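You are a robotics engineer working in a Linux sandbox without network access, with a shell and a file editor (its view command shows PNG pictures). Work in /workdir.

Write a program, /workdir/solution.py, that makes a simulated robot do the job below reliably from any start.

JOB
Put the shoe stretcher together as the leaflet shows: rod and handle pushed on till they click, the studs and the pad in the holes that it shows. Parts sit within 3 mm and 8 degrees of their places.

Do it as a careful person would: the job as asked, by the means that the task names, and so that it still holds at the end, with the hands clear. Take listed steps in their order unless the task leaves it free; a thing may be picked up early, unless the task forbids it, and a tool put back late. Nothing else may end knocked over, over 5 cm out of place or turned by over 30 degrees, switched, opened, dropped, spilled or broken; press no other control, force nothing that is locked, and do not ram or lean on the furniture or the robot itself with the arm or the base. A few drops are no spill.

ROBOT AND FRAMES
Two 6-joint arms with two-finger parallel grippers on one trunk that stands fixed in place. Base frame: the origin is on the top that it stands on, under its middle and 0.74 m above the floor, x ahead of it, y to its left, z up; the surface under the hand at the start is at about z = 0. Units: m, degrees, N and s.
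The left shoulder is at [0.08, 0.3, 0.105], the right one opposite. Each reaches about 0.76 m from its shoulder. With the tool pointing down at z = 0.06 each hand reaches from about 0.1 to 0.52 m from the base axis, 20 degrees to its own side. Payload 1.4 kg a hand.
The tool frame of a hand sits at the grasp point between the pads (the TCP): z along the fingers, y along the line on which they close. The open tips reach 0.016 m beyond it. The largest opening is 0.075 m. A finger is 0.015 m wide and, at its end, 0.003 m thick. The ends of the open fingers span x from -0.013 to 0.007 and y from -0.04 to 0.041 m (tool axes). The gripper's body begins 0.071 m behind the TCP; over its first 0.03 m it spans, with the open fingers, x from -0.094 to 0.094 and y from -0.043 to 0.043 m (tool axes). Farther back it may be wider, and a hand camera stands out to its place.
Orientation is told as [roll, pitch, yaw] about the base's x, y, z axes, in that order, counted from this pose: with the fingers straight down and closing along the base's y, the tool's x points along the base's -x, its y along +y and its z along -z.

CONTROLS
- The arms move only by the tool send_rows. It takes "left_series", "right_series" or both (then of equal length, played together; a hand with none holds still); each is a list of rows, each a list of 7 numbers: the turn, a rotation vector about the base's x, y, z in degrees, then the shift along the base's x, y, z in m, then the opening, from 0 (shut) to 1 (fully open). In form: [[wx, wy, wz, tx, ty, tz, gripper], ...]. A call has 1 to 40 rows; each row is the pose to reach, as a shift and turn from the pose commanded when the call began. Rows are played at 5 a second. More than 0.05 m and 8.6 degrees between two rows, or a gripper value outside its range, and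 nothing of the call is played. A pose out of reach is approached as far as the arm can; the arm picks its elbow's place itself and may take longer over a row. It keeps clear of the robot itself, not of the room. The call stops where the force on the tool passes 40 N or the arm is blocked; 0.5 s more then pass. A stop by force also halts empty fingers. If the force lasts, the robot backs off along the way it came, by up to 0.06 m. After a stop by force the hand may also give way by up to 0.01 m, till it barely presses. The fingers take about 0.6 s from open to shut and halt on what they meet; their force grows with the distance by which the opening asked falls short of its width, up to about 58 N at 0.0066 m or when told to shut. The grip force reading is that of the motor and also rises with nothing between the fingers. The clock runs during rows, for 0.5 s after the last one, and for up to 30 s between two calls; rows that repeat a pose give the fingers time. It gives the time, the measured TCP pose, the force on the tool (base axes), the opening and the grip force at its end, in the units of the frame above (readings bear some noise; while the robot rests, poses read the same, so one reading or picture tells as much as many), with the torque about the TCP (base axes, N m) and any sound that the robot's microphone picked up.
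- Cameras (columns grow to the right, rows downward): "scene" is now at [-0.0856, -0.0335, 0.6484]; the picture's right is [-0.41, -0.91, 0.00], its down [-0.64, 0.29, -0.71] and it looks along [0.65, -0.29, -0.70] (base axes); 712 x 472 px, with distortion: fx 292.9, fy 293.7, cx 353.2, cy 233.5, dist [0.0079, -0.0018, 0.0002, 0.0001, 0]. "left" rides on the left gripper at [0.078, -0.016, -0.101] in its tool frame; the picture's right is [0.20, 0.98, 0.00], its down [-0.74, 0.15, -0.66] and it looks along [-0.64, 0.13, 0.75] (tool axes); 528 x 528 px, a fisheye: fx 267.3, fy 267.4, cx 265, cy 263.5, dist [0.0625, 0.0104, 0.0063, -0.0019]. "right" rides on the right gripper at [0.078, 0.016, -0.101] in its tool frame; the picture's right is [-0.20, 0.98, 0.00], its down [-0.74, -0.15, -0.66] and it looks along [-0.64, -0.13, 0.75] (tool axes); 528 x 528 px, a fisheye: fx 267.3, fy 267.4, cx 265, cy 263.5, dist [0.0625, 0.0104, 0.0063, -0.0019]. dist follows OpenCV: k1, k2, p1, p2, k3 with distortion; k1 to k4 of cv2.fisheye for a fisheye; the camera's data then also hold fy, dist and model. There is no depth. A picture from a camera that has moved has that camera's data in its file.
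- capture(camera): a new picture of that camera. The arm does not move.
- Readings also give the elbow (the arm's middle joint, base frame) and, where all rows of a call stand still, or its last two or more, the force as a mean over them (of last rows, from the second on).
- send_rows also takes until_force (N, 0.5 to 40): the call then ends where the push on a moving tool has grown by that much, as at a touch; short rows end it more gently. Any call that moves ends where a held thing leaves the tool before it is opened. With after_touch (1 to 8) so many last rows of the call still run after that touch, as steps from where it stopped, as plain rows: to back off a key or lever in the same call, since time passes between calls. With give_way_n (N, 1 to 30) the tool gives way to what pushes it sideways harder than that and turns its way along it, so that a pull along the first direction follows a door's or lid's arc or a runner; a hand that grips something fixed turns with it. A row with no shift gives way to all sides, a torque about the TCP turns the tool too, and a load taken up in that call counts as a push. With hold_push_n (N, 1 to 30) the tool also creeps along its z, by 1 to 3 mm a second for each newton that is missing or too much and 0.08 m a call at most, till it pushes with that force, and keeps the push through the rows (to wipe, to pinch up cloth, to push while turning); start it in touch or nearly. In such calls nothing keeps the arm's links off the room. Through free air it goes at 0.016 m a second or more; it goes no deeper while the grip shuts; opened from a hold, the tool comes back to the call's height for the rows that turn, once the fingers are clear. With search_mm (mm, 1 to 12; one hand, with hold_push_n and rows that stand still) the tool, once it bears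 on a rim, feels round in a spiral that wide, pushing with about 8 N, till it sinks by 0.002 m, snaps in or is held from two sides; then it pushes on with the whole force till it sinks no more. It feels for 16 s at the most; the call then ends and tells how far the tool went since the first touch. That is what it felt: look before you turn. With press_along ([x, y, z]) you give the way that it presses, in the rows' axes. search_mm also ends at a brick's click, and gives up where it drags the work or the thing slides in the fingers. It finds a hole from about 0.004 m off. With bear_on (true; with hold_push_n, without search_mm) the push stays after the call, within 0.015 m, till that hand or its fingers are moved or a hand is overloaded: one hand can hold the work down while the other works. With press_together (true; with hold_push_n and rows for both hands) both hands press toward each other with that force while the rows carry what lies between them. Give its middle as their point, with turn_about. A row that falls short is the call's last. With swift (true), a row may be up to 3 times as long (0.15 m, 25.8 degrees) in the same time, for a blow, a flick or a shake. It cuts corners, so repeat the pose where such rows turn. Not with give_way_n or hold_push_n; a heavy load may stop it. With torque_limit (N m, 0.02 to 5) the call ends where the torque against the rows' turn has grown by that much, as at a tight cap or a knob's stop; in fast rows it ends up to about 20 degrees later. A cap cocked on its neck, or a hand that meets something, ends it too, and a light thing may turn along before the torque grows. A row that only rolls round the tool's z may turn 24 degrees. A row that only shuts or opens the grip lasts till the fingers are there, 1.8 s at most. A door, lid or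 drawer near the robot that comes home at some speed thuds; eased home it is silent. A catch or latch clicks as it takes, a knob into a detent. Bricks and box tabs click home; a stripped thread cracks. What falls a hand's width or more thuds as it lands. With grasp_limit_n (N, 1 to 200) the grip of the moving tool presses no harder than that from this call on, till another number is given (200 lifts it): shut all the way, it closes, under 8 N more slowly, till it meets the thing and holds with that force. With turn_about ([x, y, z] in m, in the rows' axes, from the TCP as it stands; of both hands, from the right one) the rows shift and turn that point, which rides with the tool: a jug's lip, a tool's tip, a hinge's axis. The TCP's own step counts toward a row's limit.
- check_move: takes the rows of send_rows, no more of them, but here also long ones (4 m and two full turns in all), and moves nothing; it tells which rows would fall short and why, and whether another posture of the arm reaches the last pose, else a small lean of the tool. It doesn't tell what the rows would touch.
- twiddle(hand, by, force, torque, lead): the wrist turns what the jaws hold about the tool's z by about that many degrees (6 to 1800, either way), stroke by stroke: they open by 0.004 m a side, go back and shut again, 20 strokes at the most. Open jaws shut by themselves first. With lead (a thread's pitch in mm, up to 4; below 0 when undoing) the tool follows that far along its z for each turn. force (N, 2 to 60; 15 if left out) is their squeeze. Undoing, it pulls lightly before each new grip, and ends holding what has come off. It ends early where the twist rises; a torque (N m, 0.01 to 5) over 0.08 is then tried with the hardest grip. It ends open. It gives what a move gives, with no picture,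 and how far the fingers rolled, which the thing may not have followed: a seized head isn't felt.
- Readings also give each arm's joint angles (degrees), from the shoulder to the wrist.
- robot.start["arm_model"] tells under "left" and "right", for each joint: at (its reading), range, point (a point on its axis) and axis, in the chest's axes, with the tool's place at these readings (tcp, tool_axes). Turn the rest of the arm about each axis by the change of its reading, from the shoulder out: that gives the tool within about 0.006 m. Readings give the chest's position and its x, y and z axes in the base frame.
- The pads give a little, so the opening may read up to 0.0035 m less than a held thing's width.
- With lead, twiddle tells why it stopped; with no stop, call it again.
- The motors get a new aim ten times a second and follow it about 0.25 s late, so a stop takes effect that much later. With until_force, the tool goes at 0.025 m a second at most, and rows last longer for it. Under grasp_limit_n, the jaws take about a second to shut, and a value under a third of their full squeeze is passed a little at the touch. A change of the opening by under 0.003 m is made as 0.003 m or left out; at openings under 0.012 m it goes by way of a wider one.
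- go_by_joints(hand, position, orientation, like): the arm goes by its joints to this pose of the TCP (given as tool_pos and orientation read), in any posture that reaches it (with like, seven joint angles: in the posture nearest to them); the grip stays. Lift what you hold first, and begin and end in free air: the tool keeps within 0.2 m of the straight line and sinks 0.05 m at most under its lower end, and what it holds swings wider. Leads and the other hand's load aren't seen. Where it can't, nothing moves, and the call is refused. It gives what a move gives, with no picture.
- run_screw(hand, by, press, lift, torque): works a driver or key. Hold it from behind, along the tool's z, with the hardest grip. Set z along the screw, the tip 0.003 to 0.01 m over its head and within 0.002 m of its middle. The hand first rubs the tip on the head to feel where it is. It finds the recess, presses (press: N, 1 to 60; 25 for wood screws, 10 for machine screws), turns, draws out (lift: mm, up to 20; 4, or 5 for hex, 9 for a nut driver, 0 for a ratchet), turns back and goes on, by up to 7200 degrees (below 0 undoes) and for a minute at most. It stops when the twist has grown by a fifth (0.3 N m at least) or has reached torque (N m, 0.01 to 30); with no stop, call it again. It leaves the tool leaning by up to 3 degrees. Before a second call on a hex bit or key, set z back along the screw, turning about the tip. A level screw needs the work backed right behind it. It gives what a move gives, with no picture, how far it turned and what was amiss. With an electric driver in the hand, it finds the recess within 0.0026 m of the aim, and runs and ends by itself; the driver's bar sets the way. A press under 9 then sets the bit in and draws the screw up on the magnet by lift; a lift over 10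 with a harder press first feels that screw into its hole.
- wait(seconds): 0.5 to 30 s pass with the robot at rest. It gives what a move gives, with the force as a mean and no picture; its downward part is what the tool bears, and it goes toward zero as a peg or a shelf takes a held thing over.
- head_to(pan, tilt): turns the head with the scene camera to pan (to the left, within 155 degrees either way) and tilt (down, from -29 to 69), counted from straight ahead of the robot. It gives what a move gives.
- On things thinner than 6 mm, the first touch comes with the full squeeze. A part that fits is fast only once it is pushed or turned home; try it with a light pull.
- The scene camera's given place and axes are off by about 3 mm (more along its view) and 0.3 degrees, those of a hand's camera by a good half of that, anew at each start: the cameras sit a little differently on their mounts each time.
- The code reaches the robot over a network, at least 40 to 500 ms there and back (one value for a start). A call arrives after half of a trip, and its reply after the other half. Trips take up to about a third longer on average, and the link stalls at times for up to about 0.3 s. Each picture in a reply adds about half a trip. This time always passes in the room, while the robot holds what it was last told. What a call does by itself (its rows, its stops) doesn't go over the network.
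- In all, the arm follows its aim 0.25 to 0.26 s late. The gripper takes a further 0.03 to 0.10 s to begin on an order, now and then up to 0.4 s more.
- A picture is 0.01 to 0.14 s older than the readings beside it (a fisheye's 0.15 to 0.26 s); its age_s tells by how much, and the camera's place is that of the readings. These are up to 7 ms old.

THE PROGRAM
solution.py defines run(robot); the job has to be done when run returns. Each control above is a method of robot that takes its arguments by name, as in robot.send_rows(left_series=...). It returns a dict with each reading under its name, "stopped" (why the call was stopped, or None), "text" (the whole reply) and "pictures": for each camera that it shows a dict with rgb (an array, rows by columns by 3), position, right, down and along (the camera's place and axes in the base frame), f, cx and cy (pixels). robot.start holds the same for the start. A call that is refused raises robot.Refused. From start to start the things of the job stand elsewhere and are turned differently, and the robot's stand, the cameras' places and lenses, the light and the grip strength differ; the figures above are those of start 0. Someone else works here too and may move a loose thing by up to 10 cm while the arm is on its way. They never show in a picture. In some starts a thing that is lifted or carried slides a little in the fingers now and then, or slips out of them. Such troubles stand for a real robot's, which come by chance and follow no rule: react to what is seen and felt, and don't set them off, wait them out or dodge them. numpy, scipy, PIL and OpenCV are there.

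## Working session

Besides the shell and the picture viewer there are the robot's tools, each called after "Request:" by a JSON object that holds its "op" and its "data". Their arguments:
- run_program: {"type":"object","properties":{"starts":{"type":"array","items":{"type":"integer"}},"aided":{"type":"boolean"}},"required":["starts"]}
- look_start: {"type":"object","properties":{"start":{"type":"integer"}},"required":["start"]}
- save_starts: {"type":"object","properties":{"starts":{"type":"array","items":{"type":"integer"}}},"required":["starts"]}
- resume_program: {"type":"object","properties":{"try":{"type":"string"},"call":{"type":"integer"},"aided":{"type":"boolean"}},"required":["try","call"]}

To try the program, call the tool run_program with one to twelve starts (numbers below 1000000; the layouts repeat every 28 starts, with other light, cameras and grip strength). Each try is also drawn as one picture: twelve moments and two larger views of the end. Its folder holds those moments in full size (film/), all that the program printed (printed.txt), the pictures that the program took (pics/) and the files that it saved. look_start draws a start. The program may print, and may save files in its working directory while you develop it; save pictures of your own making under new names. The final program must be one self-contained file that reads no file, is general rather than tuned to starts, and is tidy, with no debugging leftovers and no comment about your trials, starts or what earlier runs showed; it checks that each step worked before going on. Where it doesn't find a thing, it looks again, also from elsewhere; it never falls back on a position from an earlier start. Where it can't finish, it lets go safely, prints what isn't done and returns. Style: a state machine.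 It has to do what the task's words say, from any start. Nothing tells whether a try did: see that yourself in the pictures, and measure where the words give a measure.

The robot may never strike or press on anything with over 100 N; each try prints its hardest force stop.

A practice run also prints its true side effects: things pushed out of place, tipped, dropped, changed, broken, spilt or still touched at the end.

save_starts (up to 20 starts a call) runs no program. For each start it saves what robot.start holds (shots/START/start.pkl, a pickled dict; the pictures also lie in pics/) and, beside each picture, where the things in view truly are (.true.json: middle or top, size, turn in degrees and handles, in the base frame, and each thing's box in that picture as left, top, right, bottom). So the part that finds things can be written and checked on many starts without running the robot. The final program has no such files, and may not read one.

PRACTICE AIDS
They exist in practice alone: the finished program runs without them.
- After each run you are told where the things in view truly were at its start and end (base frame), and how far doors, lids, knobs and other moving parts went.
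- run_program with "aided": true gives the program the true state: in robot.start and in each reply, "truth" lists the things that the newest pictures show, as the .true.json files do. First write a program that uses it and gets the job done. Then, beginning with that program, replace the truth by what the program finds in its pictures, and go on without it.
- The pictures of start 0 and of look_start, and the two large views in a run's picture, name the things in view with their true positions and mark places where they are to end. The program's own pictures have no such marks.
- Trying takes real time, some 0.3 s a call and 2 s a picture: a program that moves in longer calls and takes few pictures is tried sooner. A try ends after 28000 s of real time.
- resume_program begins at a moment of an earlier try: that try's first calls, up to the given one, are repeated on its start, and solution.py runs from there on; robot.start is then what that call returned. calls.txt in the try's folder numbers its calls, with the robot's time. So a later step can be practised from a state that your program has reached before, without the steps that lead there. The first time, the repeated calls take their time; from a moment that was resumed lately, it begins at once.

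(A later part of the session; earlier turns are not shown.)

```bash
cd /workdir && wc -l src/*.py && cat src/f_job.py
```

```text
   196 src/a_geometry.py
   115 src/b2_parts.py
    95 src/b3_parts.py
    75 src/b_shapes.py
   103 src/c2_search.py
   473 src/c_vision.py
   298 src/d_motion.py
   197 src/e2_eyes.py
   315 src/e_plan.py
   663 src/f_job.py
  2530 total


# ---------------------------------------------------------------- the job

PARKED = {"left": np.array([60, -15, 95, 75, 0, 0]) * DEG, "right": np.array([-60, -15, 95, 75, 0, 0]) * DEG}
LOOKOUTS = [(0.24, 0.06), (0.08, 0.06), (0.15, -0.1), (-0.1, -0.1), (-0.2, 0.08), (0.15, -0.22), (-0.1, -0.22)]
BEFORE_MOUTH, FORK_PLAY = 6 * MM, 6 * MM
# Where a mouth is felt for, beside where it is seen, and the ways of feeling: (depth, aside, aside).
TRIES = np.array([(0, 0), (0, 0), (0, 1.5), (0, -1.5), (1.5, 0), (-1.5, 0), (0, 3), (0, -3)]) * MM
STRAIGHT_ON = np.array([(-BEFORE_MOUTH, 0, 0), (12 * MM, 0, 0)])
ROUND_AND_ON = np.array([(3 + 4 * t, 4.5 * t * math.cos(15 * t), 4.5 * t * math.sin(15 * t)) for t in np.linspace(0, 1, 21)]
                        + [(8, 0, 0), (20, 0, 0)]) * MM
HOME, NEARLY_HOME = 2.5 * MM, 7 * MM  # the handle pushes the spacer and the heel block the rest of their way
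DELIVERED = 0.85  # the share of a push that is left once arms and parts have given way
MOST_SETBACKS, MOST_STEPS = 10, 500
FAR, TOO_FAR = 0.63, 0.665  # from both arms' feet: a part that is hard to take, and one that can't be taken


class State(enum.Enum):
    """Each state is named after the method of Job that does its work and gives the next state."""

    SURVEY = "survey"
    CHOOSE = "choose"
    FIND = "find"
    PLAN = "plan"
    DRAW_BOARD = "draw_board"
    DRAW_RACK = "draw_rack"
    MAKE_ROOM = "make_room"
    TAKE = "take"
    PUT_DOWN = "put_down"
    LINE_UP = "line_up"
    ENGAGE = "engage"
    SEAT = "seat"
    LET_GO = "let_go"
    CHECK = "check"
    RECOVER = "recover"
    INSPECT = "inspect"
    RETURN_BOARD = "return_board"
    FINISH = "finish"
    GIVE_UP = "give_up"
    DONE = "done"


class Job:
    """name: the part in work. leg: its present carry. holder: the hand that backs the toe block.

    home: the parts that are on. crowded: those that the arms have no room to work at together.
    drawn: how far the board has been drawn toward the robot.
    """

    def __init__(self, robot):
        self.rig = Rig(robot)
        self.world, self.eyes = self.rig.world, Eyes(self.rig)
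        self.home, self.clicked, self.crowded = set(), set(), set()
        self.name = self.leg = self.holder = self.fork = self.problem = None
        self.misses, self.drawn = 0, 0.0
        self.setbacks, self.failed = collections.Counter(), collections.defaultdict(list)

    def run(self):
        state = State.SURVEY
        for count in itertools.count():
            if state is State.DONE:
                return
            state = self.step(State.GIVE_UP if count == MOST_STEPS else state)

    def step(self, state):
        try:
            return getattr(self, state.value)()
        except (Trouble, ValueError) as trouble:
            self.problem = trouble
            self.setbacks[self.name] += 1
            return State.RECOVER if self.setbacks[self.name] < MOST_SETBACKS else State.GIVE_UP

    # -- what the states share

    def look(self, side, *needed, fresh=()):
        self.eyes.look(side, fresh)
        for name in needed:
            if name in self.eyes.lost:
                raise Trouble(f"the {name} is not where it was")

    def seat_pose(self, name):
        return self.world.pose("toe") @ PARTS[name].seat

    def off_seat(self, name):
        """Where a part's mouth is, as seen from its seat: x is how far it has yet to go."""
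        return carry(inverse(self.seat_pose(name)), self.world.pose(name)[:3, 3])

    def is_engaged(self, name):
        off, askew = self.off_seat(name), angle_between(self.world.pose(name)[:3, 0], self.seat_pose(name)[:3, 0])
        return -0.01 < off[0] < PARTS[name].entry - 6 * MM and np.linalg.norm(off[1:]) < 8 * MM and askew < 20 * DEG

    def held(self):
        """The hand that has the part in work with its grip as it is now, or None."""
        if self.leg is None or self.world.root(self.name) is None:
            return None
        side, grip = self.leg.side, self.leg.grip
        mounts = grip.mounts and self.name not in self.eyes.lost
        mounts &= not PARTS[self.name].on_rod or self.setbacks[self.name] % 4 != 3
        return side, Grip(0, self.world.relative(side, self.name), grip.point, grip.width, mounts, grip.excess)

    def distance(self, name):
        """How far a part is from the nearer arm's foot."""
        middle = carry(self.world.pose(name), SHAPES[name][0].centre)
        return min(np.linalg.norm((middle - SHOULDER[side])[:2]) for side in SIDES)

    def goal(self, distance, aside=(0, 0)):
        """The hand's pose that holds the part a distance before its seat."""
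        pose = self.seat_pose(self.name) @ shift(distance, *aside) @ self.leg.goal
        return pose @ inverse(self.world.relative(self.name, self.leg.side))

    def approach(self, side, target, tool, tolerance):
        """Brings the open hand to the pose `tool` in a thing's frame, looking at the thing on the way."""
        rig, world = self.rig, self.world
        planned = world.pose(target) @ tool
        rig.travel(side, rig.joints_for(side, backed_off(planned, HOVER), backed_off(planned, 0.045)))
        self.look(side, target)
        if not self.eyes.total(self.eyes.matches, target).confirms():
            self.eyes.lost.add(target)
        for distance in (0.035, 0.018, 0, 0, 0, 0, 0):
            goal = world.pose(target) @ tool
            if target in self.eyes.lost or np.linalg.norm(goal[:3, 3] - planned[:3, 3]) > 0.02:
                raise Trouble(f"the {target} is not where it was")
            if (np.abs(carry(inverse(goal), world.pose(side)[:3, 3])) < tolerance).all():
                return
            rig.settle(side, backed_off(goal, distance), 1.0 if distance else 0.7)
            self.look(side)
        if np.linalg.norm(carry(inverse(goal), world.pose(side)[:3, 3])) > 4 * MM:
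            raise Trouble(f"the {side} hand doesn't get to the {target}")

    def view(self, point, shunned=()):
        """Looks at a point with the hand that can do so best; tells whether one can."""
        plans = [(*plan_view(self.world, side, point, shunned), side) for side in SIDES
                 if side != self.holder and not self.world.load(side)]
        cost, joints, side = min(plans, key=lambda plan: plan[0], default=(math.inf, None, None))
        if joints is not None:
            self.rig.travel(side, joints)
            self.look(side)
        return joints is not None

    def withdraw(self, side, opening, distance=0.04):
        self.rig.set_opening(side, opening)
        self.rig.move(side, backed_off(self.world.pose(side), distance))

    def hold_toe(self, side, fork):
        """Stands a hand's fingers before the toe block's nose, unless they stand there already."""
        rig, world = self.rig, self.world
        if self.holder == side and np.linalg.norm(carry(inverse(self.fork), world.relative(side, "toe")[:3, 3])) < 0.02:
            return
        self.leave_toe()
        rig.set_opening(side, MAX_OPENING)
        self.approach(side, "toe", fork, 2.5 * MM)
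        self.holder, self.fork = side, fork
        rig.set_opening(side, FORK_OPENING)
        self.nudge_toe(0)
        self.look(side, "toe")

    def nudge_toe(self, distance):
        """Brings the fork up to the nose and pushes the toe block on by a distance."""
        self.rig.glide(self.holder, self.world.pose("toe") @ shift(FORK_PLAY + distance, 0, 0) @ self.fork)
        self.world.bodies["toe"].local = self.world.bodies["toe"].local @ shift(distance, 0, 0)
        self.world.loosen("toe", 2 * SLID)

    def leave_toe(self):
        side, self.holder = self.holder, None
        if side:
            self.rig.relax([side])
            self.rig.set_opening(side, MAX_OPENING)
            self.rig.move(side, raised(backed_off(self.world.pose(side), 0.05), 0.02))
            self.world.loosen("toe", SLID)

    def park(self, side):
        if side == self.holder:
            self.leave_toe()
        if np.abs(self.world.joints[side] - PARKED[side]).max() > 8 * DEG:
            self.rig.travel(side, PARKED[side])

    def has_room_to_take(self):
        """Whether the part can be taken while the other hand stands at the toe block."""
        world, side, other = self.world, self.leg.side, OTHER[self.leg.side]
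        tool, fork = world.pose(self.name) @ self.leg.grip.tool, world.joints_for(other, world.pose("toe") @ self.leg.fork)
        return self.name not in self.crowded and all(
            arms_gap({side: world.joints_for(side, backed_off(tool, way)), other: fork}) > BERTH for way in (0, HOVER))

    def holder_lean(self, push):
        return {self.holder: holding_lean(self.world, self.holder, self.world.joints[self.holder], push)}

    def brace(self):
        """Has the fork press on the mat."""
        if self.leg.fork is not None and not self.rig.lean[self.holder].any():
            self.rig.exert(self.holder_lean(0))

    def look_at_work(self, touching=False):
        """Looks at the held part before its seat; a touch moves things and bends the arm."""
        world, side = self.world, self.leg.side
        world.loosen("toe", spread([0, 0, 0.4], [1.5, 0.5, 0]) * (1 if touching else 0.4))
        if touching:
            world.loosen("board", spread([0, 0, 0.03], [0.2, 0.2, 0]))
            world.loosen(self.name, spread(0.3, 0.1))
            world.loosen_arm(side, 0.5)
        self.look(side, self.name, "toe", fresh=[self.name] * touching)

    def look_from_aside(self):
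        """A hand's own camera hardly tells how far off its load is, but that of the holding hand does."""
        prior, lost = self.world.snapshot(), set(self.eyes.lost)
        self.world.loosen(self.name, SLIPPED)
        self.eyes.look(self.leg.side, fresh=[self.name])
        self.world.loosen_arm(self.holder, 0.5)
        self.eyes.look(self.holder)
        if not self.eyes.matches[self.name].confirms():
            self.world.restore(prior)
            self.eyes.lost = lost

    def has_slipped(self):
        """Whether the hand is so far off its planned place on the part that it has to be planned anew."""
        tool, planned = self.world.relative(self.leg.side, self.name), self.leg.grip.tool
        corners = [(0, 0, 0), HAND_CAMERA[self.leg.side][:3, 3]]
        return (np.linalg.norm(carry(tool, corners) - carry(planned, corners), axis=1) > [4 * MM, 7 * MM]).any()

    def has_clicked(self):
        if self.rig.clicks:
            self.clicked.add(self.name)
        return PARTS[self.name].clicks and self.name in self.clicked

    def push(self, side, part):
        """Pushes the part home, ever harder until it clicks, with the other hand against the toe block."""
        rig, world = self.rig, self.world
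        seat = self.seat_pose(self.name)
        lean = lean_for(world, side, world.joints[side], -seat[:3, 0], seat[:3, 3])
        with contextlib.suppress(Trouble):  # a stop only ends the push; what it did is seen afterwards
            for force in np.arange(6, part.push / DELIVERED, 2) if part.clicks else [part.push]:
                leans = {side: force * lean, **(self.holder_lean(force) if part.on_rod else {})}
                lags = {arm: rig.aim[arm] + rig.bias[arm] + leans[arm] - world.joints[arm] for arm in leans}
                if self.has_clicked() or not all(bearable(world.joints[arm], lag) for arm, lag in lags.items()):
                    break
                rig.exert(leans)
        rig.relax()

    def back_out(self):
        """Draws the held part straight back if it is at or past its mouth."""
        side, off, entry = self.leg.side, self.off_seat(self.name), PARTS[self.name].entry
        if -0.01 < off[0] < entry + 0.01 and np.linalg.norm(off[1:]) < 0.015:
            way = self.seat_pose(self.name)[:3, 0] * (entry + 0.012 - off[0])
            self.rig.glide(side, shift(way) @ self.world.pose(side), step=4 * MM)

    def bring_near(self):
        """Has the held part a little way before the place where it goes on."""
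        side, entry = self.leg.side, PARTS[self.name].entry
        self.back_out()
        if np.linalg.norm(self.off_seat(self.name) - (entry + 0.012) * EX) > 0.02:
            tools = [raised(self.goal(entry + way * MM), height * MM) for way, height in ((15, 15), (14, 10), (12, 6))]
            self.rig.travel(side, self.rig.joints_for(side, *tools))
            self.look(side, self.name, "toe")

    def lose(self, name):
        """Tells the model that a part has fallen somewhere."""
        self.world.attach(name, "board")
        self.world.loosen(name, LYING)
        self.eyes.lost.add(name)
        self.eyes.tumbled.add(name)
        self.home.discard(name)
        self.clicked.discard(name)

    def set_down_here(self):
        """The last resort for a held part: lowers it on to whatever is below and lets it go."""
        rig, world, name, side = self.rig, self.world, self.name, self.leg.side
        self.back_out()
        corners = np.vstack([carry(world.pose(name), solid.corners) for solid in SHAPES[name]])
        floor = floor_under(world, corners.mean(0))[2]
        with contextlib.suppress(Trouble):
            rig.glide(side, raised(world.pose(side), floor - corners[:, 2].min()), step=4 * MM)
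        rig.set_opening(side, self.leg.grip.opening(0.018))
        self.lose(name)
        rig.move(side, backed_off(world.pose(side), 0.04))

    def slide_board(self, distance):
        """Squeezes the board between both hands and slides it along its length, pushing no harder than it takes."""
        rig, world = self.rig, self.world
        self.leave_toe()
        poses = plan_squeeze(world, distance)
        if poses is None:
            raise Trouble("there is no room to take hold of the board")

        def beside(side, gap, height):
            return world.pose("board") @ shift(0, math.copysign(gap, poses[side][1, 3]), height) @ poses[side]

        for side in SIDES:
            rig.set_opening(side, 0)
            rig.travel(side, rig.joints_for(side, beside(side, 6 * MM, 0.04)))
            for height in (0.012, 0):
                self.look(side)
                rig.settle(side, beside(side, 4 * MM, height))
        first, tools = world.pose("board"), {side: beside(side, 0, 0) for side in SIDES}
        drawn, push, gone = self.drawn, 0, 0
        for _ in range(45):
            aim = shift(first[:3, 0] * (gone + np.clip(distance - gone, -0.008, 0.008)))
            aims = {side: rig.joints_for(side, aim @ tools[side]) for side in SIDES}
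            rig.exert({side: lean_for(world, side, aims[side], squeezing_force(first, side, SQUEEZE, push),
                                      carry(aim @ tools[side], TIP_LENGTH * EZ)) for side in SIDES}, aims)
            step = np.mean([(world.pose(side) - tools[side])[:3, 3] @ first[:3, 0] for side in SIDES]) - gone
< truncated lines 313-367 >
...ld.bodies["handle"].parent == "rack" and self.distance("handle") > FAR - 0.01:
            if self.world.relative("rack", "board")[0, 3] > -RACK_WAY / 2:
                return State.DRAW_RACK
        return State.PLAN if to_do else State.INSPECT

    def draw_board(self):
        """Brings the board within reach."""
        self.slide_board(-room_to_draw(self.world))
        return State.CHOOSE

    def draw_rack(self):
        """Brings the handle within reach: the fingertips draw the rack a little nearer by its empty cradle."""
        rig, world = self.rig, self.world
        for side in SIDES:
            self.park(side)
        hook = plan_hook(world)
        if hook is None:
            raise Trouble("there is no room to take hold of the rack")
        side, tool = hook
        rig.set_opening(side, 0)
        rig.travel(side, rig.joints_for(side, raised(world.pose("rack") @ tool, HOVER)))
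        for height in (0.02, 0):
            self.look(side)
            rig.settle(side, raised(world.pose("rack") @ tool, height))
        start, axis = world.pose("rack") @ tool, world.pose("rack")[:3, 0]
        for way in HOOK_PLAY + RACK_WAY + np.arange(0, 0.06, 0.005):
            rig.glide(side, shift(-way * axis) @ start, step=2.5 * MM)
            gone = (start - world.pose(side))[:3, 3] @ axis - HOOK_PLAY
            if gone > RACK_WAY - 4 * MM:
                break
        world.bodies["rack"].local = world.bodies["rack"].local @ shift(-gone, 0, 0)
        world.loosen("rack", 3 * SLID)
        free = shift(HOOK_PLAY * axis) @ world.pose(side)
        rig.move(side, free, raised(free, HOVER))
        rig.set_opening(side, MAX_OPENING)
        self.look(side)
        self.view(world.pose("handle")[:3, 3])
        if world.relative("rack", "board")[0, 3] > -RACK_WAY / 2:
            raise Trouble("the rack doesn't slide")
        return State.CHOOSE

    def find(self):
        """Looks for a lost thing: where the scene camera suggests, where it was, then all round."""
        world, eyes = self.world, self.eyes
        name = next(name for name in ("toe", "heel", self.name) if name in eyes.lost)
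        places = [floor_under(world, world.pose(name)[:3, 3])] if world.is_known(name) else []
        eyes.look("scene")
        hints = eyes.patches(name, 2)
        places = [place for _, place in hints[:1]] + places + [place for _, place in hints[1:]]
        shunned = []
        if name == "toe" or self.held():
            self.leave_toe()
        for place in places + [carry(world.pose("board"), [*spot, 0]) for spot in LOOKOUTS] + places:
            if self.view(place, shunned):
                if name not in eyes.lost or eyes.search(name):
                    return State.CHOOSE
                shunned.append(world.camera_pose(eyes.picture)[:3, 3])
                if len(shunned) > 2:
                    eyes.tumbled.add(name)
        for side in SIDES:
            self.park(side)
        raise Trouble(f"the {name} is nowhere to be seen")

    def plan(self):
        world, name, held = self.world, self.name, self.held()
        engaged = self.is_engaged(name) and not held
        planner = Planner(world, name, engaged, held, self.failed[name])
        leg = planner.first_leg() or (held and planner.last_leg())
        if leg is None:
            if held:
                self.set_down_here()
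            elif self.distance(name) > FAR - 0.04 and not self.drawn and room_to_draw(world) > 0.02:
                return State.DRAW_BOARD
            self.eyes.lost.add(name)
            raise Trouble(f"the {name} is out of reach")
        self.leg, body = leg, world.bodies[name]
        if engaged:
            world.attach(name, "toe")
            body.local = PARTS[name].seat @ shift(self.off_seat(name)[0], 0, 0) @ leg.goal
        else:
            body.local = body.local @ leg.twin
        return State.MAKE_ROOM

    def make_room(self):
        """Has the other hand back the toe block if the part goes on the rod, else keep away."""
        side, other = self.leg.side, OTHER[self.leg.side]
        backs = self.leg.fork is not None and (self.held() or self.is_engaged(self.name) or self.has_room_to_take())
        if not backs or self.holder != other:
            self.park(other)
            if backs and self.held():
                self.bring_near()
            elif backs or self.holder:
                self.park(side)
        if backs:
            self.hold_toe(other, self.leg.fork)
        return State.TAKE if not self.held() else State.LINE_UP if self.leg.mounts else State.PUT_DOWN

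    def take(self):
        rig, world, name, side, grip = self.rig, self.world, self.name, self.leg.side, self.leg.grip
        engaged = self.is_engaged(name)
        rig.set_opening(side, grip.opening(0.018))
        self.approach(side, name, grip.tool, np.array([1.8, 1.8, 1.3]) * MM)
        rig.set_opening(side, 0)
        if not -3.5 * MM < world.opening[side] - grip.width < grip.excess + 1 * MM:
            raise Trouble(f"the fingers did not close on the {name}")
        rig.width[side] = grip.width
        world.attach(name, side)
        world.loosen(name, spread([4, 0.7, 4], [0.4, 2, 0.4]) * (2.5 if grip.excess else 1))
        if not grip.excess:
            world.constrain(name, side, lambda pose: np.array([carry(pose, grip.point)[1] / (0.2 * MM),
                                                               *pose[[0, 2], :3] @ grip.tool[:3, 1] / (0.5 * DEG)]))
        self.misses = rig.clicks = 0
        if engaged:
            return State.SEAT
        lifts = [raised(world.pose(side), height) for height in (0.03, 0.02)]
        lifts = [tool for tool in lifts if joint_room(world.joints_for(side, tool)).min() > JOINT_MARGIN]
        rig.move(side, lifts[0] if lifts else raised(backed_off(world.pose(side), 0.01), 0.01), step=0.008)
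        world.loosen("rack", SLID)
        world.loosen(name, spread(0.5, 0.2))
        self.look(side, name, fresh=[name])
        return State.MAKE_ROOM if self.leg.mounts else State.PLAN

    def put_down(self):
        """Sets the part on the mat, to take it anew."""
        rig, world, name, side = self.rig, self.world, self.name, self.leg.side

        def goal(height):
            return raised(world.pose("board") @ self.leg.goal @ inverse(world.relative(name, side)), height)

        self.back_out()
        rig.travel(side, rig.joints_for(side, goal(LIFT), goal(0.015)))
        self.look(side)
        if not self.has_slipped():
            rig.settle(side, goal(6 * MM))
            self.look(side)
        if self.has_slipped():
            return State.PLAN
        rig.glide(side, goal(-1.5 * MM))
        rig.set_opening(side, self.leg.grip.opening(0.018))
        world.place(name, "board", shift(*(world.relative(name, "board") - self.leg.goal)[:2, 3], 0) @ self.leg.goal, LYING)
        rig.move(side, backed_off(world.pose(side), HOVER))
        self.look(side)
        return State.CHOOSE

    def line_up(self):
        """Brings the part's mouth before the place where it goes on, by sight."""
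        rig, name, side, part = self.rig, self.name, self.leg.side, PARTS[self.name]
        aside = TRIES[self.misses] + [0, part.above]
        self.bring_near()
        rig.settle(side, self.goal(part.entry + 0.012, aside))
        if self.misses % 3 == 1 and self.leg.fork is not None:
            self.look_from_aside()
        self.brace()
        self.look_at_work()
        if self.is_engaged(name):
            raise Trouble(f"the {name} doesn't come off again")
        for tolerance in np.array([0.8, 1.0, 1.3, 2, 3]) * MM:
            if self.has_slipped():
                return State.PLAN
            rig.settle(side, self.goal(part.entry + BEFORE_MOUTH, aside))
            self.look_at_work()
            if np.linalg.norm(self.off_seat(name)[1:] - aside) < tolerance:
                return State.ENGAGE
        raise Trouble(f"something keeps the {name} from being lined up")

    def engage(self):
        """Feels for the mouth: the part gets some millimetres on only where it fits."""
        rig, name, side, part = self.rig, self.name, self.leg.side, PARTS[self.name]
        for way in (STRAIGHT_ON, ROUND_AND_ON):
            rig.glide(side, *[self.goal(part.entry - point[0], TRIES[self.misses] + point[1:]) for point in way], step=2 * MM)
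            self.look_at_work(touching=True)
            if self.is_engaged(name):
                self.world.loosen(name, spread(0, np.linalg.norm(self.off_seat(name)[1:]) / MM / 2))
                self.world.constrain(name, "toe", lambda pose: carry(inverse(part.seat), pose[:3, 3])[1:] / (1 * MM))
                return State.SEAT
        self.misses = (self.misses + 1) % len(TRIES)
        if not self.misses:
            raise Trouble(f"the {name} doesn't go on")
        return State.LINE_UP

    def seat(self):
        """Slides the part along to its seat and pushes it home."""
        rig, name, side, part = self.rig, self.name, self.leg.side, PARTS[self.name]
        left = self.off_seat(name)[0]
        self.brace()
        for distance in np.linspace(left, 0, 1 + math.ceil(max(left - 3 * MM, 0) / 0.045))[1:]:
            rig.glide(side, self.goal(distance), step=2.5 * MM)
            self.look_at_work(touching=True)
            if self.off_seat(name)[0] > distance + 0.02:
                return State.LINE_UP
        self.push(side, part)
        self.look_at_work(touching=True)
        return State.LET_GO

    def let_go(self):
        world, name, part = self.world, self.name, PARTS[self.name]
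        self.rig.relax()
        left = 0 if self.has_clicked() else max(self.off_seat(name)[0], 0)
        play = np.abs(part.seat[:3, 0]) * (0 if self.has_clicked() else 3) + 0.2
        world.place(name, "toe", part.seat @ shift(left, 0, 0) @ self.leg.goal, spread([2, 0.2, 0.2], play))
        self.withdraw(self.leg.side, self.leg.grip.opening(0.008))
        world.loosen("toe", SLID)
        if name == "handle" and self.holder:
            self.nudge_toe(4 * MM)  # the heel block lags on the mat, which closes the gaps on the rod
        return State.CHECK

    def check(self):
        """A part that clicks is home once it has clicked, any other if it is seen at its seat."""
        name, part = self.name, PARTS[self.name]
        self.look(self.leg.side)
        if not self.has_clicked():
            if "toe" in self.eyes.lost:
                raise Trouble("the toe block is not where it was")
            if self.eyes.matches[name].refutes():
                self.lose(name)
                raise Trouble(f"the {name} is not on its seat")
            if part.clicks or self.off_seat(name)[0] > (NEARLY_HOME if part.on_rod else HOME):
                raise Trouble(f"the {name} has not gone home")
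        self.home.add(name)
        return State.CHOOSE

    def recover(self):
        """After a setback: goes on with a part that is still held, else gets the hands clear."""
        rig, world, name = self.rig, self.world, self.name
        if self.leg and (self.held() or not self.eyes.lost & {name, "toe"}):
            self.failed[name].append((self.leg.side, self.leg.grip))
        if rig.dropper():
            rig.width[rig.dropper()] = 0.0
            self.lose(name)
        rig.relax()
        empty = [side for side in SIDES if not world.load(side)]
        for side in empty:
            if side != self.holder:
                if rig.asked_opening[side] == 0:
                    rig.set_opening(side, min(world.opening[side] + 0.016, MAX_OPENING))
                if Obstacles(world, side).gap(world.joints[side], world.opening[side], 0.01) < 0.01:
                    with contextlib.suppress(Trouble):
                        rig.move(side, backed_off(world.pose(side), 0.03))
        if self.held() and np.linalg.norm(self.off_seat(name)) < PARTS[name].entry + 0.02:
            with contextlib.suppress(Trouble):
                self.look_at_work(touching=True)
            if self.has_clicked():
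                return State.LET_GO
            if self.is_engaged(name) and "toe" not in self.eyes.lost:
                return State.SEAT if self.setbacks[name] % 2 and name not in self.eyes.lost else State.LET_GO
        if isinstance(self.problem, Crowding):
            self.crowded.add(name)
            for side in 2 * empty:  # one hand may have to go before the other can
                with contextlib.suppress(Trouble):
                    self.park(side)
        return State.CHOOSE if name else State.SURVEY

    def inspect(self):
        """Looks once more at the parts that no click holds; one that has left its hole is taken up again."""
        world, loose = self.world, {name for name, part in PARTS.items() if not part.on_rod}
        for name in loose:
            world.loosen(name, spread(0, 2 * EZ))
        seen, missed, shunned = set(), collections.Counter(), []
        for _ in range(4):
            if seen != loose and self.view(carry(world.pose("toe"), [-0.08, 0, 0]), shunned):
                shunned.append(world.camera_pose(self.eyes.picture)[:3, 3])
                seen |= {name for name in loose if self.eyes.matches[name].confirms()}
                missed.update(name for name in loose if self.eyes.matches[name].refutes())
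        for name in loose - seen:
            if missed[name] > 1:
                self.lose(name)
        self.home -= {name for name in seen if self.off_seat(name)[0] > HOME}
        if len(self.home) < len(PARTS):
            raise Trouble("a part has left its seat")
        return State.RETURN_BOARD

    def return_board(self):
        """Slides the board back to where it was."""
        if abs(self.drawn) > 0.02:
            self.slide_board(self.drawn)
        return State.FINISH

    def finish(self):
        for side in SIDES:
            self.park(side)
        print("The shoe stretcher is put together.")
        return State.DONE

    def give_up(self):
        """Sets down what is held, puts the board back and clears the hands, as far as that goes."""
        def set_down():
            self.rig.relax()
            if self.held() and self.is_engaged(self.name):
                self.let_go()
            elif self.held():
                self.leg = Planner(self.world, self.name, held=self.held()).last_leg() or self.leg
                if not self.leg.mounts:
                    self.put_down()

        def let_go_anyway():
            if self.held():
                self.set_down_here()

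        if self.name:
            for action in (set_down, let_go_anyway, self.return_board, *[functools.partial(self.park, side) for side in SIDES]):
                with contextlib.suppress(Trouble, ValueError):
                    action()
        missing = [name for name in PARTS if name not in self.home] or ["clearing up"]
        print(f"Not done: {', '.join(missing)} ({self.problem}).")
        return State.DONE


def run(robot):
    Job(robot).run()
```

```bash
cd /workdir && sed -n 305,372p src/f_job.py
```

```text
            if (distance - gone) * np.sign(distance) < 4 * MM:
                break
        rig.exert({side: np.zeros(6) for side in SIDES}, {side: world.joints[side] for side in SIDES})
        for side in SIDES:
            world.loosen_arm(side, 0.3)
            rig.move(side, raised(world.pose(side), 0.05))
            rig.set_opening(side, MAX_OPENING)
        for camera in ("scene", *SIDES):
            self.eyes.look(camera)
        self.drawn = drawn - carry(inverse(first), world.pose("board")[:3, 3])[0]
        if abs(drawn - self.drawn - distance) > 0.02:
            raise Trouble("the board doesn't slide")

    # -- the states

    def survey(self):
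        """Finds the board with what is on it and learns how each hand's camera truly looks."""
        rig, world, eyes = self.rig, self.world, self.eyes
        pans = [-40, 0, 40, -80, 80]
        while not eyes.locate_board():
            if not pans:
                for side in SIDES:  # a hand may hide it
                    rig.move(side, raised(world.pose(side), 0.04))
                raise Trouble("the board is nowhere to be seen")
            rig.call("head_to", pan=pans.pop(0), tilt=50)
        eyes.lost.add("heel")
        eyes.look("scene")
        eyes.locate_leaflet()
        for side in reversed(SIDES):
            joints = plan_view(world, side, carry(world.pose("toe"), [-0.06, 0, 0]))[1]
            if joints is not None:
                rig.travel(side, joints)
                self.look(side)
                eyes.locate_leaflet()
            self.park(side)
        eyes.look("scene")
        eyes.locate_leaflet()
        self.name = next(iter(PARTS))
        return State.CHOOSE

    def choose(self):
        """Takes up the first step of the leaflet that isn't done."""
        if self.held():
            return State.FIND if "toe" in self.eyes.lost else State.PLAN
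        to_do = [name for name in PARTS if name not in self.home]
        self.name, self.leg = to_do[0] if to_do else "toe", None
        if self.eyes.lost & {"toe", "heel", self.name}:
            return State.FIND
        if any(self.distance(name) > TOO_FAR for name in to_do) and room_to_draw(self.world) > 0.02:
            return State.DRAW_BOARD
        if self.name == "handle" and self.world.bodies["handle"].parent == "rack" and self.distance("handle") > FAR - 0.01:
            if self.world.relative("rack", "board")[0, 3] > -RACK_WAY / 2:
                return State.DRAW_RACK
        return State.PLAN if to_do else State.INSPECT

    def draw_board(self):
        """Brings the board within reach."""
        self.slide_board(-room_to_draw(self.world))
        return State.CHOOSE

    def draw_rack(self):
        """Brings the handle within reach: the fingertips draw the rack a little nearer by its empty cradle."""
        rig, world = self.rig, self.world
        for side in SIDES:
            self.park(side)
        hook = plan_hook(world)
        if hook is None:
            raise Trouble("there is no room to take hold of the rack")
```

```bash
cd /workdir && cat src/d_motion.py
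```

```text
# ---------------------------------------------------------------- moving

OTHER = {"left": "right", "right": "left"}
JOINT_MARGIN = 2 * DEG
ROW_LENGTH, ROW_TURN = 0.035, 6.5 * DEG
TRAVEL_GAP = 0.025
WRIST_OUT = 0.09  # nearer to the first joint's axis, the tool's pose hardly tells that joint's angle
MOST_LEAN = 29 * DEG  # an arm whose joint lies farther off its aim stops as blocked
MOST_BIAS = np.array([1.5, 2, 2, 4, 4, 4]) * DEG  # a joint that rests farther off is held back by something
# A joint sticks anywhere near its aim. Shaking the aim, ever less, leaves the joint in the middle.
SHAKE = np.array([0.6, 1.5, -1.3, 1.2, 1.2, 1.2]) * DEG
FADING = [1, -0.9, 0.8, -0.7, 0.6, -0.52, 0.44, -0.36, 0.28, -0.2, 0.1, 0, 0]


class Trouble(Exception):
    """A step did not go as planned."""


class Crowding(Trouble):
    """The robot keeps its arms from coming any nearer to each other."""


class Obstacles:
    """All that an arm and its load must not touch. berth: how many times wider a gap to the other arm has to be."""

    def __init__(self, world, side, ignore=(), extra=(), berth=1):
        self.world, self.side = world, side
        self.load = [(solid, world.relative(name, side)) for name in world.load(side) if name not in ignore
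                     for solid in SHAPES[name] if solid.opaque]
        solids = [(None, solid, np.eye(4)) for solid in (TABLE, *STAND)] + [(None, *entry) for entry in extra]
        solids += [(name, solid, pose) for name, solid, pose in world.placed_solids()
                   if solid.opaque and name not in (*ignore, side + " arm") and world.root(name) != side]
        self.planes = [solid.planes @ inverse(pose) - [0, 0, 0, solid.margin] for _, solid, pose in solids]
        self.probes = [carry(pose, solid.probes) for _, solid, pose in solids]
        self.margins = [solid.margin for _, solid, _ in solids]
        self.weights = np.array([1 / berth if name in (OTHER[side], OTHER[side] + " arm") else 1 for name, _, _ in solids])
        self.all_planes = np.vstack(self.planes)
        self.firsts = np.cumsum([0] + [len(planes) for planes in self.planes[:-1]])

    def solids_gap(self, solids, enough):
        """The least distance of the placed solids from the obstacles, or `enough`."""
        centres = np.array([[*carry(pose, solid.centre), 1] for solid, pose in solids])
        least = np.maximum.reduceat(centres @ self.all_planes.T, self.firsts, axis=1)
        least -= np.array([[solid.radius + solid.margin] for solid, _ in solids])
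        result = enough
        for i, j in zip(*np.nonzero(least * self.weights < enough)):
            solid, pose = solids[i]
            planes = self.planes[j] @ pose
            gap = (solid.probes @ planes[:, :3].T + planes[:, 3]).max(1).min() - solid.margin
            if (gap - solid.radius) * self.weights[j] < result:
                inner = solid.clearance(carry(inverse(pose), self.probes[j])).min()
                result = min(result, min(gap, inner - solid.margin - self.margins[j]) * self.weights[j])
        return result

    def gap(self, q, opening, enough=TRAVEL_GAP):
        """The least distance of the arm, its hand and its load from anything, or `enough`."""
        hand, limbs = self.world.hand_at(self.side, q), arm_solids(self.world.true_chain(self.side, q))
        solids = [(solid, hand @ pose) for solid, pose in hand_solids(self.side, opening) + self.load]
        points = np.vstack([carry(pose, solid.corners) for solid, pose in solids])
        own = min(solid.clearance(carry(inverse(pose), points)).min() for solid, pose in limbs[:2])
        return min(own + 0.01, self.solids_gap(solids + limbs[2:], enough))


def wrist_out(side, q):
    chain = Chain(side, q)
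    return np.cross(chain.points[4] - chain.points[0], chain.axes[1])[2]


def is_sound(side, q):
    """Whether a posture is one to plan with."""
    return joint_room(q).min() >= JOINT_MARGIN and wrist_out(side, q) >= WRIST_OUT


def dense(side, corners, length=ROW_LENGTH, angle=ROW_TURN):
    """Joint angles along straight lines from corner to corner, in short steps; without the first corner."""
    path = []
    for start, end in zip(corners, corners[1:]):
        tools = [Chain(side, q).tool for q in np.linspace(start, end, 7)]
        steps = max(max(np.linalg.norm(step[3:]) / length, np.linalg.norm(step[:3]) / angle)
                    for step in map(step_between, tools, tools[1:]))
        path += list(np.linspace(start, end, 2 + int(6 * steps))[1:])
    return path


def find_route(obstacles, start, goal, opening, room, dice):
    """Corners of a way that leaves all things `room`, less only near its ends; or None."""
    side = obstacles.side
    ends = [(Chain(side, q).tool[:3, 3], obstacles.gap(q, opening) - 1.5 * MM) for q in (start, goal)]
    least_out = min(WRIST_OUT, *(wrist_out(side, q) - 2 * MM for q in (start, goal)))

    def is_free(corners):
        path = dense(side, corners, 0.015, 5 * DEG)[:-1]
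        for i in sorted(range(len(path)), key=lambda i: i % 5):
            ways = [(np.linalg.norm(Chain(side, path[i]).tool[:3, 3] - end), gap) for end, gap in ends]
            need = min(room, *(0.2 * way + (gap if way < 0.03 else max(gap, -4 * MM)) for way, gap in ways))
            if wrist_out(side, path[i]) < least_out or obstacles.gap(path[i], opening, need) < need:
                return False
        return True

    def raised(q, angle):
        return q - angle * np.eye(6)[1]

    if is_free([start, goal]):
        return [start, goal]
    for first, last in ((3, 3), (6, 6), (12, 12), (0, 15), (15, 0), (22, 22)):
        corners = [start, raised(start, first * DEG), raised(goal, last * DEG), goal]
        if is_free(corners):
            return corners
    reached = [[start]], [[goal]]
    for attempt in range(300):
        near, far = reached[attempt % 2], reached[1 - attempt % 2]
        way = near[dice.integers(len(near))]
        corner = way[-1] + dice.normal(0, 18 * DEG, 6) * dice.uniform(0.2, 1.3)
        corner += dice.uniform(0, 0.4) * (far[0][0] - way[-1])
        if is_sound(side, corner) and obstacles.gap(corner, opening) >= room and is_free([way[-1], corner]):
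            near.append(way + [corner])
            for rest in sorted(far, key=lambda other: len(other) + np.abs(other[-1] - corner).sum())[:2]:
                if is_free([corner, rest[-1]]):
                    corners = near[-1] + rest[::-1]
                    return corners[::-1] if attempt % 2 else corners
    return None


def lean_for(world, side, q, force, point):
    """By how much an arm that stays at q has to be aimed past it to exert `force` at `point`."""
    return world.true_chain(side, q).torques(force, point) / STIFFNESS


def bearable(q, lean):
    return np.abs(lean).max() <= MOST_LEAN and joint_room(q + lean).min() > 0


def arms_gap(commands):
    """The least distance of the arms at a pair of commands: the robot keeps them apart where they are aimed."""
    chains = {side: Chain(side, commands[side]) for side in SIDES}
    limbs = {side: arm_solids(chains[side])[1:] for side in SIDES}
    gaps = []
    for side, chain in chains.items():
        solids = [(solid, chain.tool @ pose) for solid, pose in hand_solids(side, 0.03)] + limbs[side]
        points = np.vstack([carry(pose, solid.probes) for solid, pose in solids])
        gaps += [limb.clearance(carry(inverse(pose), points)).min() for limb, pose in limbs[OTHER[side]]]
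    return min(gaps)


class Rig:
    """The robot's controls, in terms of the world model.

    An arm's command is the sum of three sets of joint angles. aim: where it is to rest. bias: what
    makes up for its sag. lean: what makes it exert a force. width: that of a hand's load.
    """

    def __init__(self, robot):
        self.robot, self.world = robot, World(robot.start)
        self.aim, self.command = dict(self.world.joints), dict(self.world.joints)
        self.bias = {side: np.zeros(6) for side in SIDES}
        self.lean = {side: np.zeros(6) for side in SIDES}
        self.asked_opening = {side: MAX_OPENING for side in SIDES}
        self.width = {side: 0.0 for side in SIDES}
        self.shakes = {side: 0 for side in SIDES}
        self.clicks = 0
        self.dice = np.random.default_rng(0)

    def call(self, control, **arguments):
        try:
            reply = getattr(self.robot, control)(**arguments)
        except self.robot.Refused as refusal:
            raise Trouble(f"{control} was refused: {refusal}") from None
        if "left_tool_pos" in reply:
            self.world.take_readings(reply)
        self.clicks += any(word in str(reply.get("heard")) for word in ("snap", "click"))
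        return reply

    def dropper(self):
        """The hand whose fingers have shut on nothing since they took hold, or None."""
        return next((side for side in SIDES if self.width[side] and self.world.opening[side] < self.width[side] - 4.5 * MM), None)

    def rows(self, side, commands):
        start = Chain(side, self.command[side]).tool
        grip = float(np.clip(self.asked_opening[side] / MAX_OPENING, 0, 1))
        steps = [step_between(start, Chain(side, q).tool) for q in commands]
        return [[*map(float, step[:3] / DEG), *map(float, step[3:]), grip] for step in steps]

    def send(self, commands):
        """Sends equally many joint commands to both arms, in as many calls as it takes."""
        lead = max(len(dense(side, [self.command[side], commands[side][0]])) for side in SIDES)
        commands = {side: [*np.linspace(self.command[side], way[0], lead + 1)[1:], *way[1:]] for side, way in commands.items()}
        count = 40 if max(np.ptp(way, axis=0).max() for way in commands.values()) < 50 * DEG else 22
        reply = self.call("send_rows", **{side + "_series": self.rows(side, commands[side][:count]) for side in SIDES})
        stopped, short = reply["stopped"], re.findall(r"(\w+) hand out of reach.*?row (\d+).*?short by ([\d.]+) m", reply["text"])
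        before, self.command = self.command, {side: commands[side][:count][-1] for side in SIDES}
        if short:
            self.fall_short({side: [before[side], *commands[side]] for side in SIDES}, short)
        if stopped:
            self.command = dict(self.world.joints)
        # A fork that the toe block leaves also counts as a grip that is lost; that is no reason to stop.
        if short or self.dropper() or (stopped and "left the tool" not in stopped):
            for side in SIDES:
                leaning = self.lean[side].any() and not stopped
                self.lean[side] = (self.command[side] - self.bias[side] - self.aim[side]) * leaning
                self.aim[side] = self.command[side] - self.bias[side] - self.lean[side]
            if "other arm" in reply["text"]:
                raise Crowding("the arms are in each other's way")
            raise Trouble(stopped or ("a pose is out of reach" if short else "a part has left the fingers"))
        if stopped:
            count = int(re.search(r"row (\d+)", stopped).group(1)) - 1
        if count < len(commands["left"]):
            self.send({side: way[count:] for side, way in commands.items()})

    def fall_short(self, commands, reports):
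        """Takes back the commands to where a call ended that did not reach a row. reports: (side, row, metres)."""
        row = min(int(report[1]) for report in reports)
        self.command = {side: commands[side][row] for side in SIDES}
        for side, _, metres in reports:
            start, end = commands[side][row - 1:row + 1]
            length = np.linalg.norm((Chain(side, end).tool - Chain(side, start).tool)[:3, 3])
            self.command[side] = end + (start - end) * min(float(metres) / max(length, MM), 1)

    def play(self, side, path):
        """Takes an arm's aim through a path of joint angles."""
        paths = {side: path, OTHER[side]: [self.aim[OTHER[side]]] * len(path)}
        self.aim[side] = path[-1]
        self.send({arm: [q + self.bias[arm] + self.lean[arm] for q in paths[arm]] for arm in SIDES})

    def set_opening(self, side, opening):
        self.asked_opening[side], self.width[side] = opening, 0.0
        self.play(side, [self.aim[side]] * 5)

    def exert(self, leans, aims=()):
        """Changes the arms' leans, and with them their aims, little by little."""
        self.lean.update(leans)
        self.aim.update(aims)
        goals = {side: self.aim[side] + self.bias[side] + self.lean[side] for side in SIDES}
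        count = 2 + int(max(np.abs(goals[side] - self.command[side]).max() for side in SIDES) / (2 * DEG))
        self.send({side: [*np.linspace(self.command[side], goal, count)[1:], goal] for side, goal in goals.items()})

    def relax(self, sides=SIDES):
        leaning = [side for side in sides if self.lean[side].any()]
        if leaning:
            self.exert({side: np.zeros(6) for side in leaning})
        for side in leaning:
            self.world.loosen_arm(side, 0.3)

    def joints_for(self, side, *tools):
        """The joint angles for the first of some poses that is within reach."""
        for tool in tools:
            q = self.world.joints_for(side, tool)
            if joint_room(q).min() >= (JOINT_MARGIN / 2 if tool is tools[-1] else JOINT_MARGIN):
                return q
        raise Trouble(f"the {side} hand can't reach its goal")

    def travel(self, side, goal):
        """Goes round all things to the joint angles `goal`."""
        world = self.world
        opening = world.opening[side] if self.width[side] else max(world.opening[side], self.asked_opening[side])
        for room, berth in ((TRAVEL_GAP, 2), (TRAVEL_GAP / 2, 3.5), (TRAVEL_GAP / 2, 2), (TRAVEL_GAP / 5, 4), (TRAVEL_GAP / 5, 1)):
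            corners = find_route(Obstacles(world, side, berth=berth), world.joints[side], goal, opening, room, self.dice)
            if corners:
                self.shakes[side] = 0
                return self.play(side, dense(side, [self.aim[side]] + corners[1:], room + 0.01) + [goal] * 3)
        raise Trouble(f"no free way for the {side} hand")

    def line(self, side, tools, step):
        """The path along which the hand goes straight from its aim to one pose after the other."""
        path = []
        for start, end in zip([self.world.hand_at(side, self.aim[side]), *tools], tools):
            way = step_between(start, end)
            count = 1 + int(max(np.linalg.norm(way[:3]) / (4 * DEG), np.linalg.norm(way[3:]) / step))
            path += [self.joints_for(side, nudged(start, way * (i + 1) / count)) for i in range(count)]
        return path

    def move(self, side, *tools, step=0.012):
        path = self.line(side, tools, step)
        self.play(side, path + path[-1:] * 2)

    def settle(self, side, tool, strength=1.0):
        """Goes straight to a pose in free air, shakes the joints into place and learns their bias."""
        path = self.line(side, [tool], 0.012)
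        self.shakes[side] = 1 if len(path) > 3 else self.shakes[side] + 1
        self.play(side, path + [path[-1] + k * strength * SHAKE for k in FADING])
        change = (self.aim[side] - self.world.joints[side]) * max(1 / self.shakes[side], 0.33)
        bias = np.clip(self.bias[side] + change, -MOST_BIAS, MOST_BIAS)
        self.aim[side], self.bias[side] = self.aim[side] + self.bias[side] - bias, bias

    def glide(self, side, *tools, step=1.5 * MM, strength=0.8):
        """Goes slowly straight through poses; the shaking keeps the joints from sticking and parts from jamming."""
        path = self.line(side, tools, step)
        shaken = [q + (-1) ** (len(path) - i) * strength * SHAKE for i, q in enumerate(path)]
        self.play(side, shaken + [path[-1] + k * strength * SHAKE for k in FADING[2:]])

    def capture(self, camera):
        picture = Picture(camera, self.call("capture", camera=camera)["pictures"][camera])
        if camera in SIDES:
            self.world.learn_mount(picture)
        if self.world.is_known("board"):
            self.world.balance(picture)
        return picture
```

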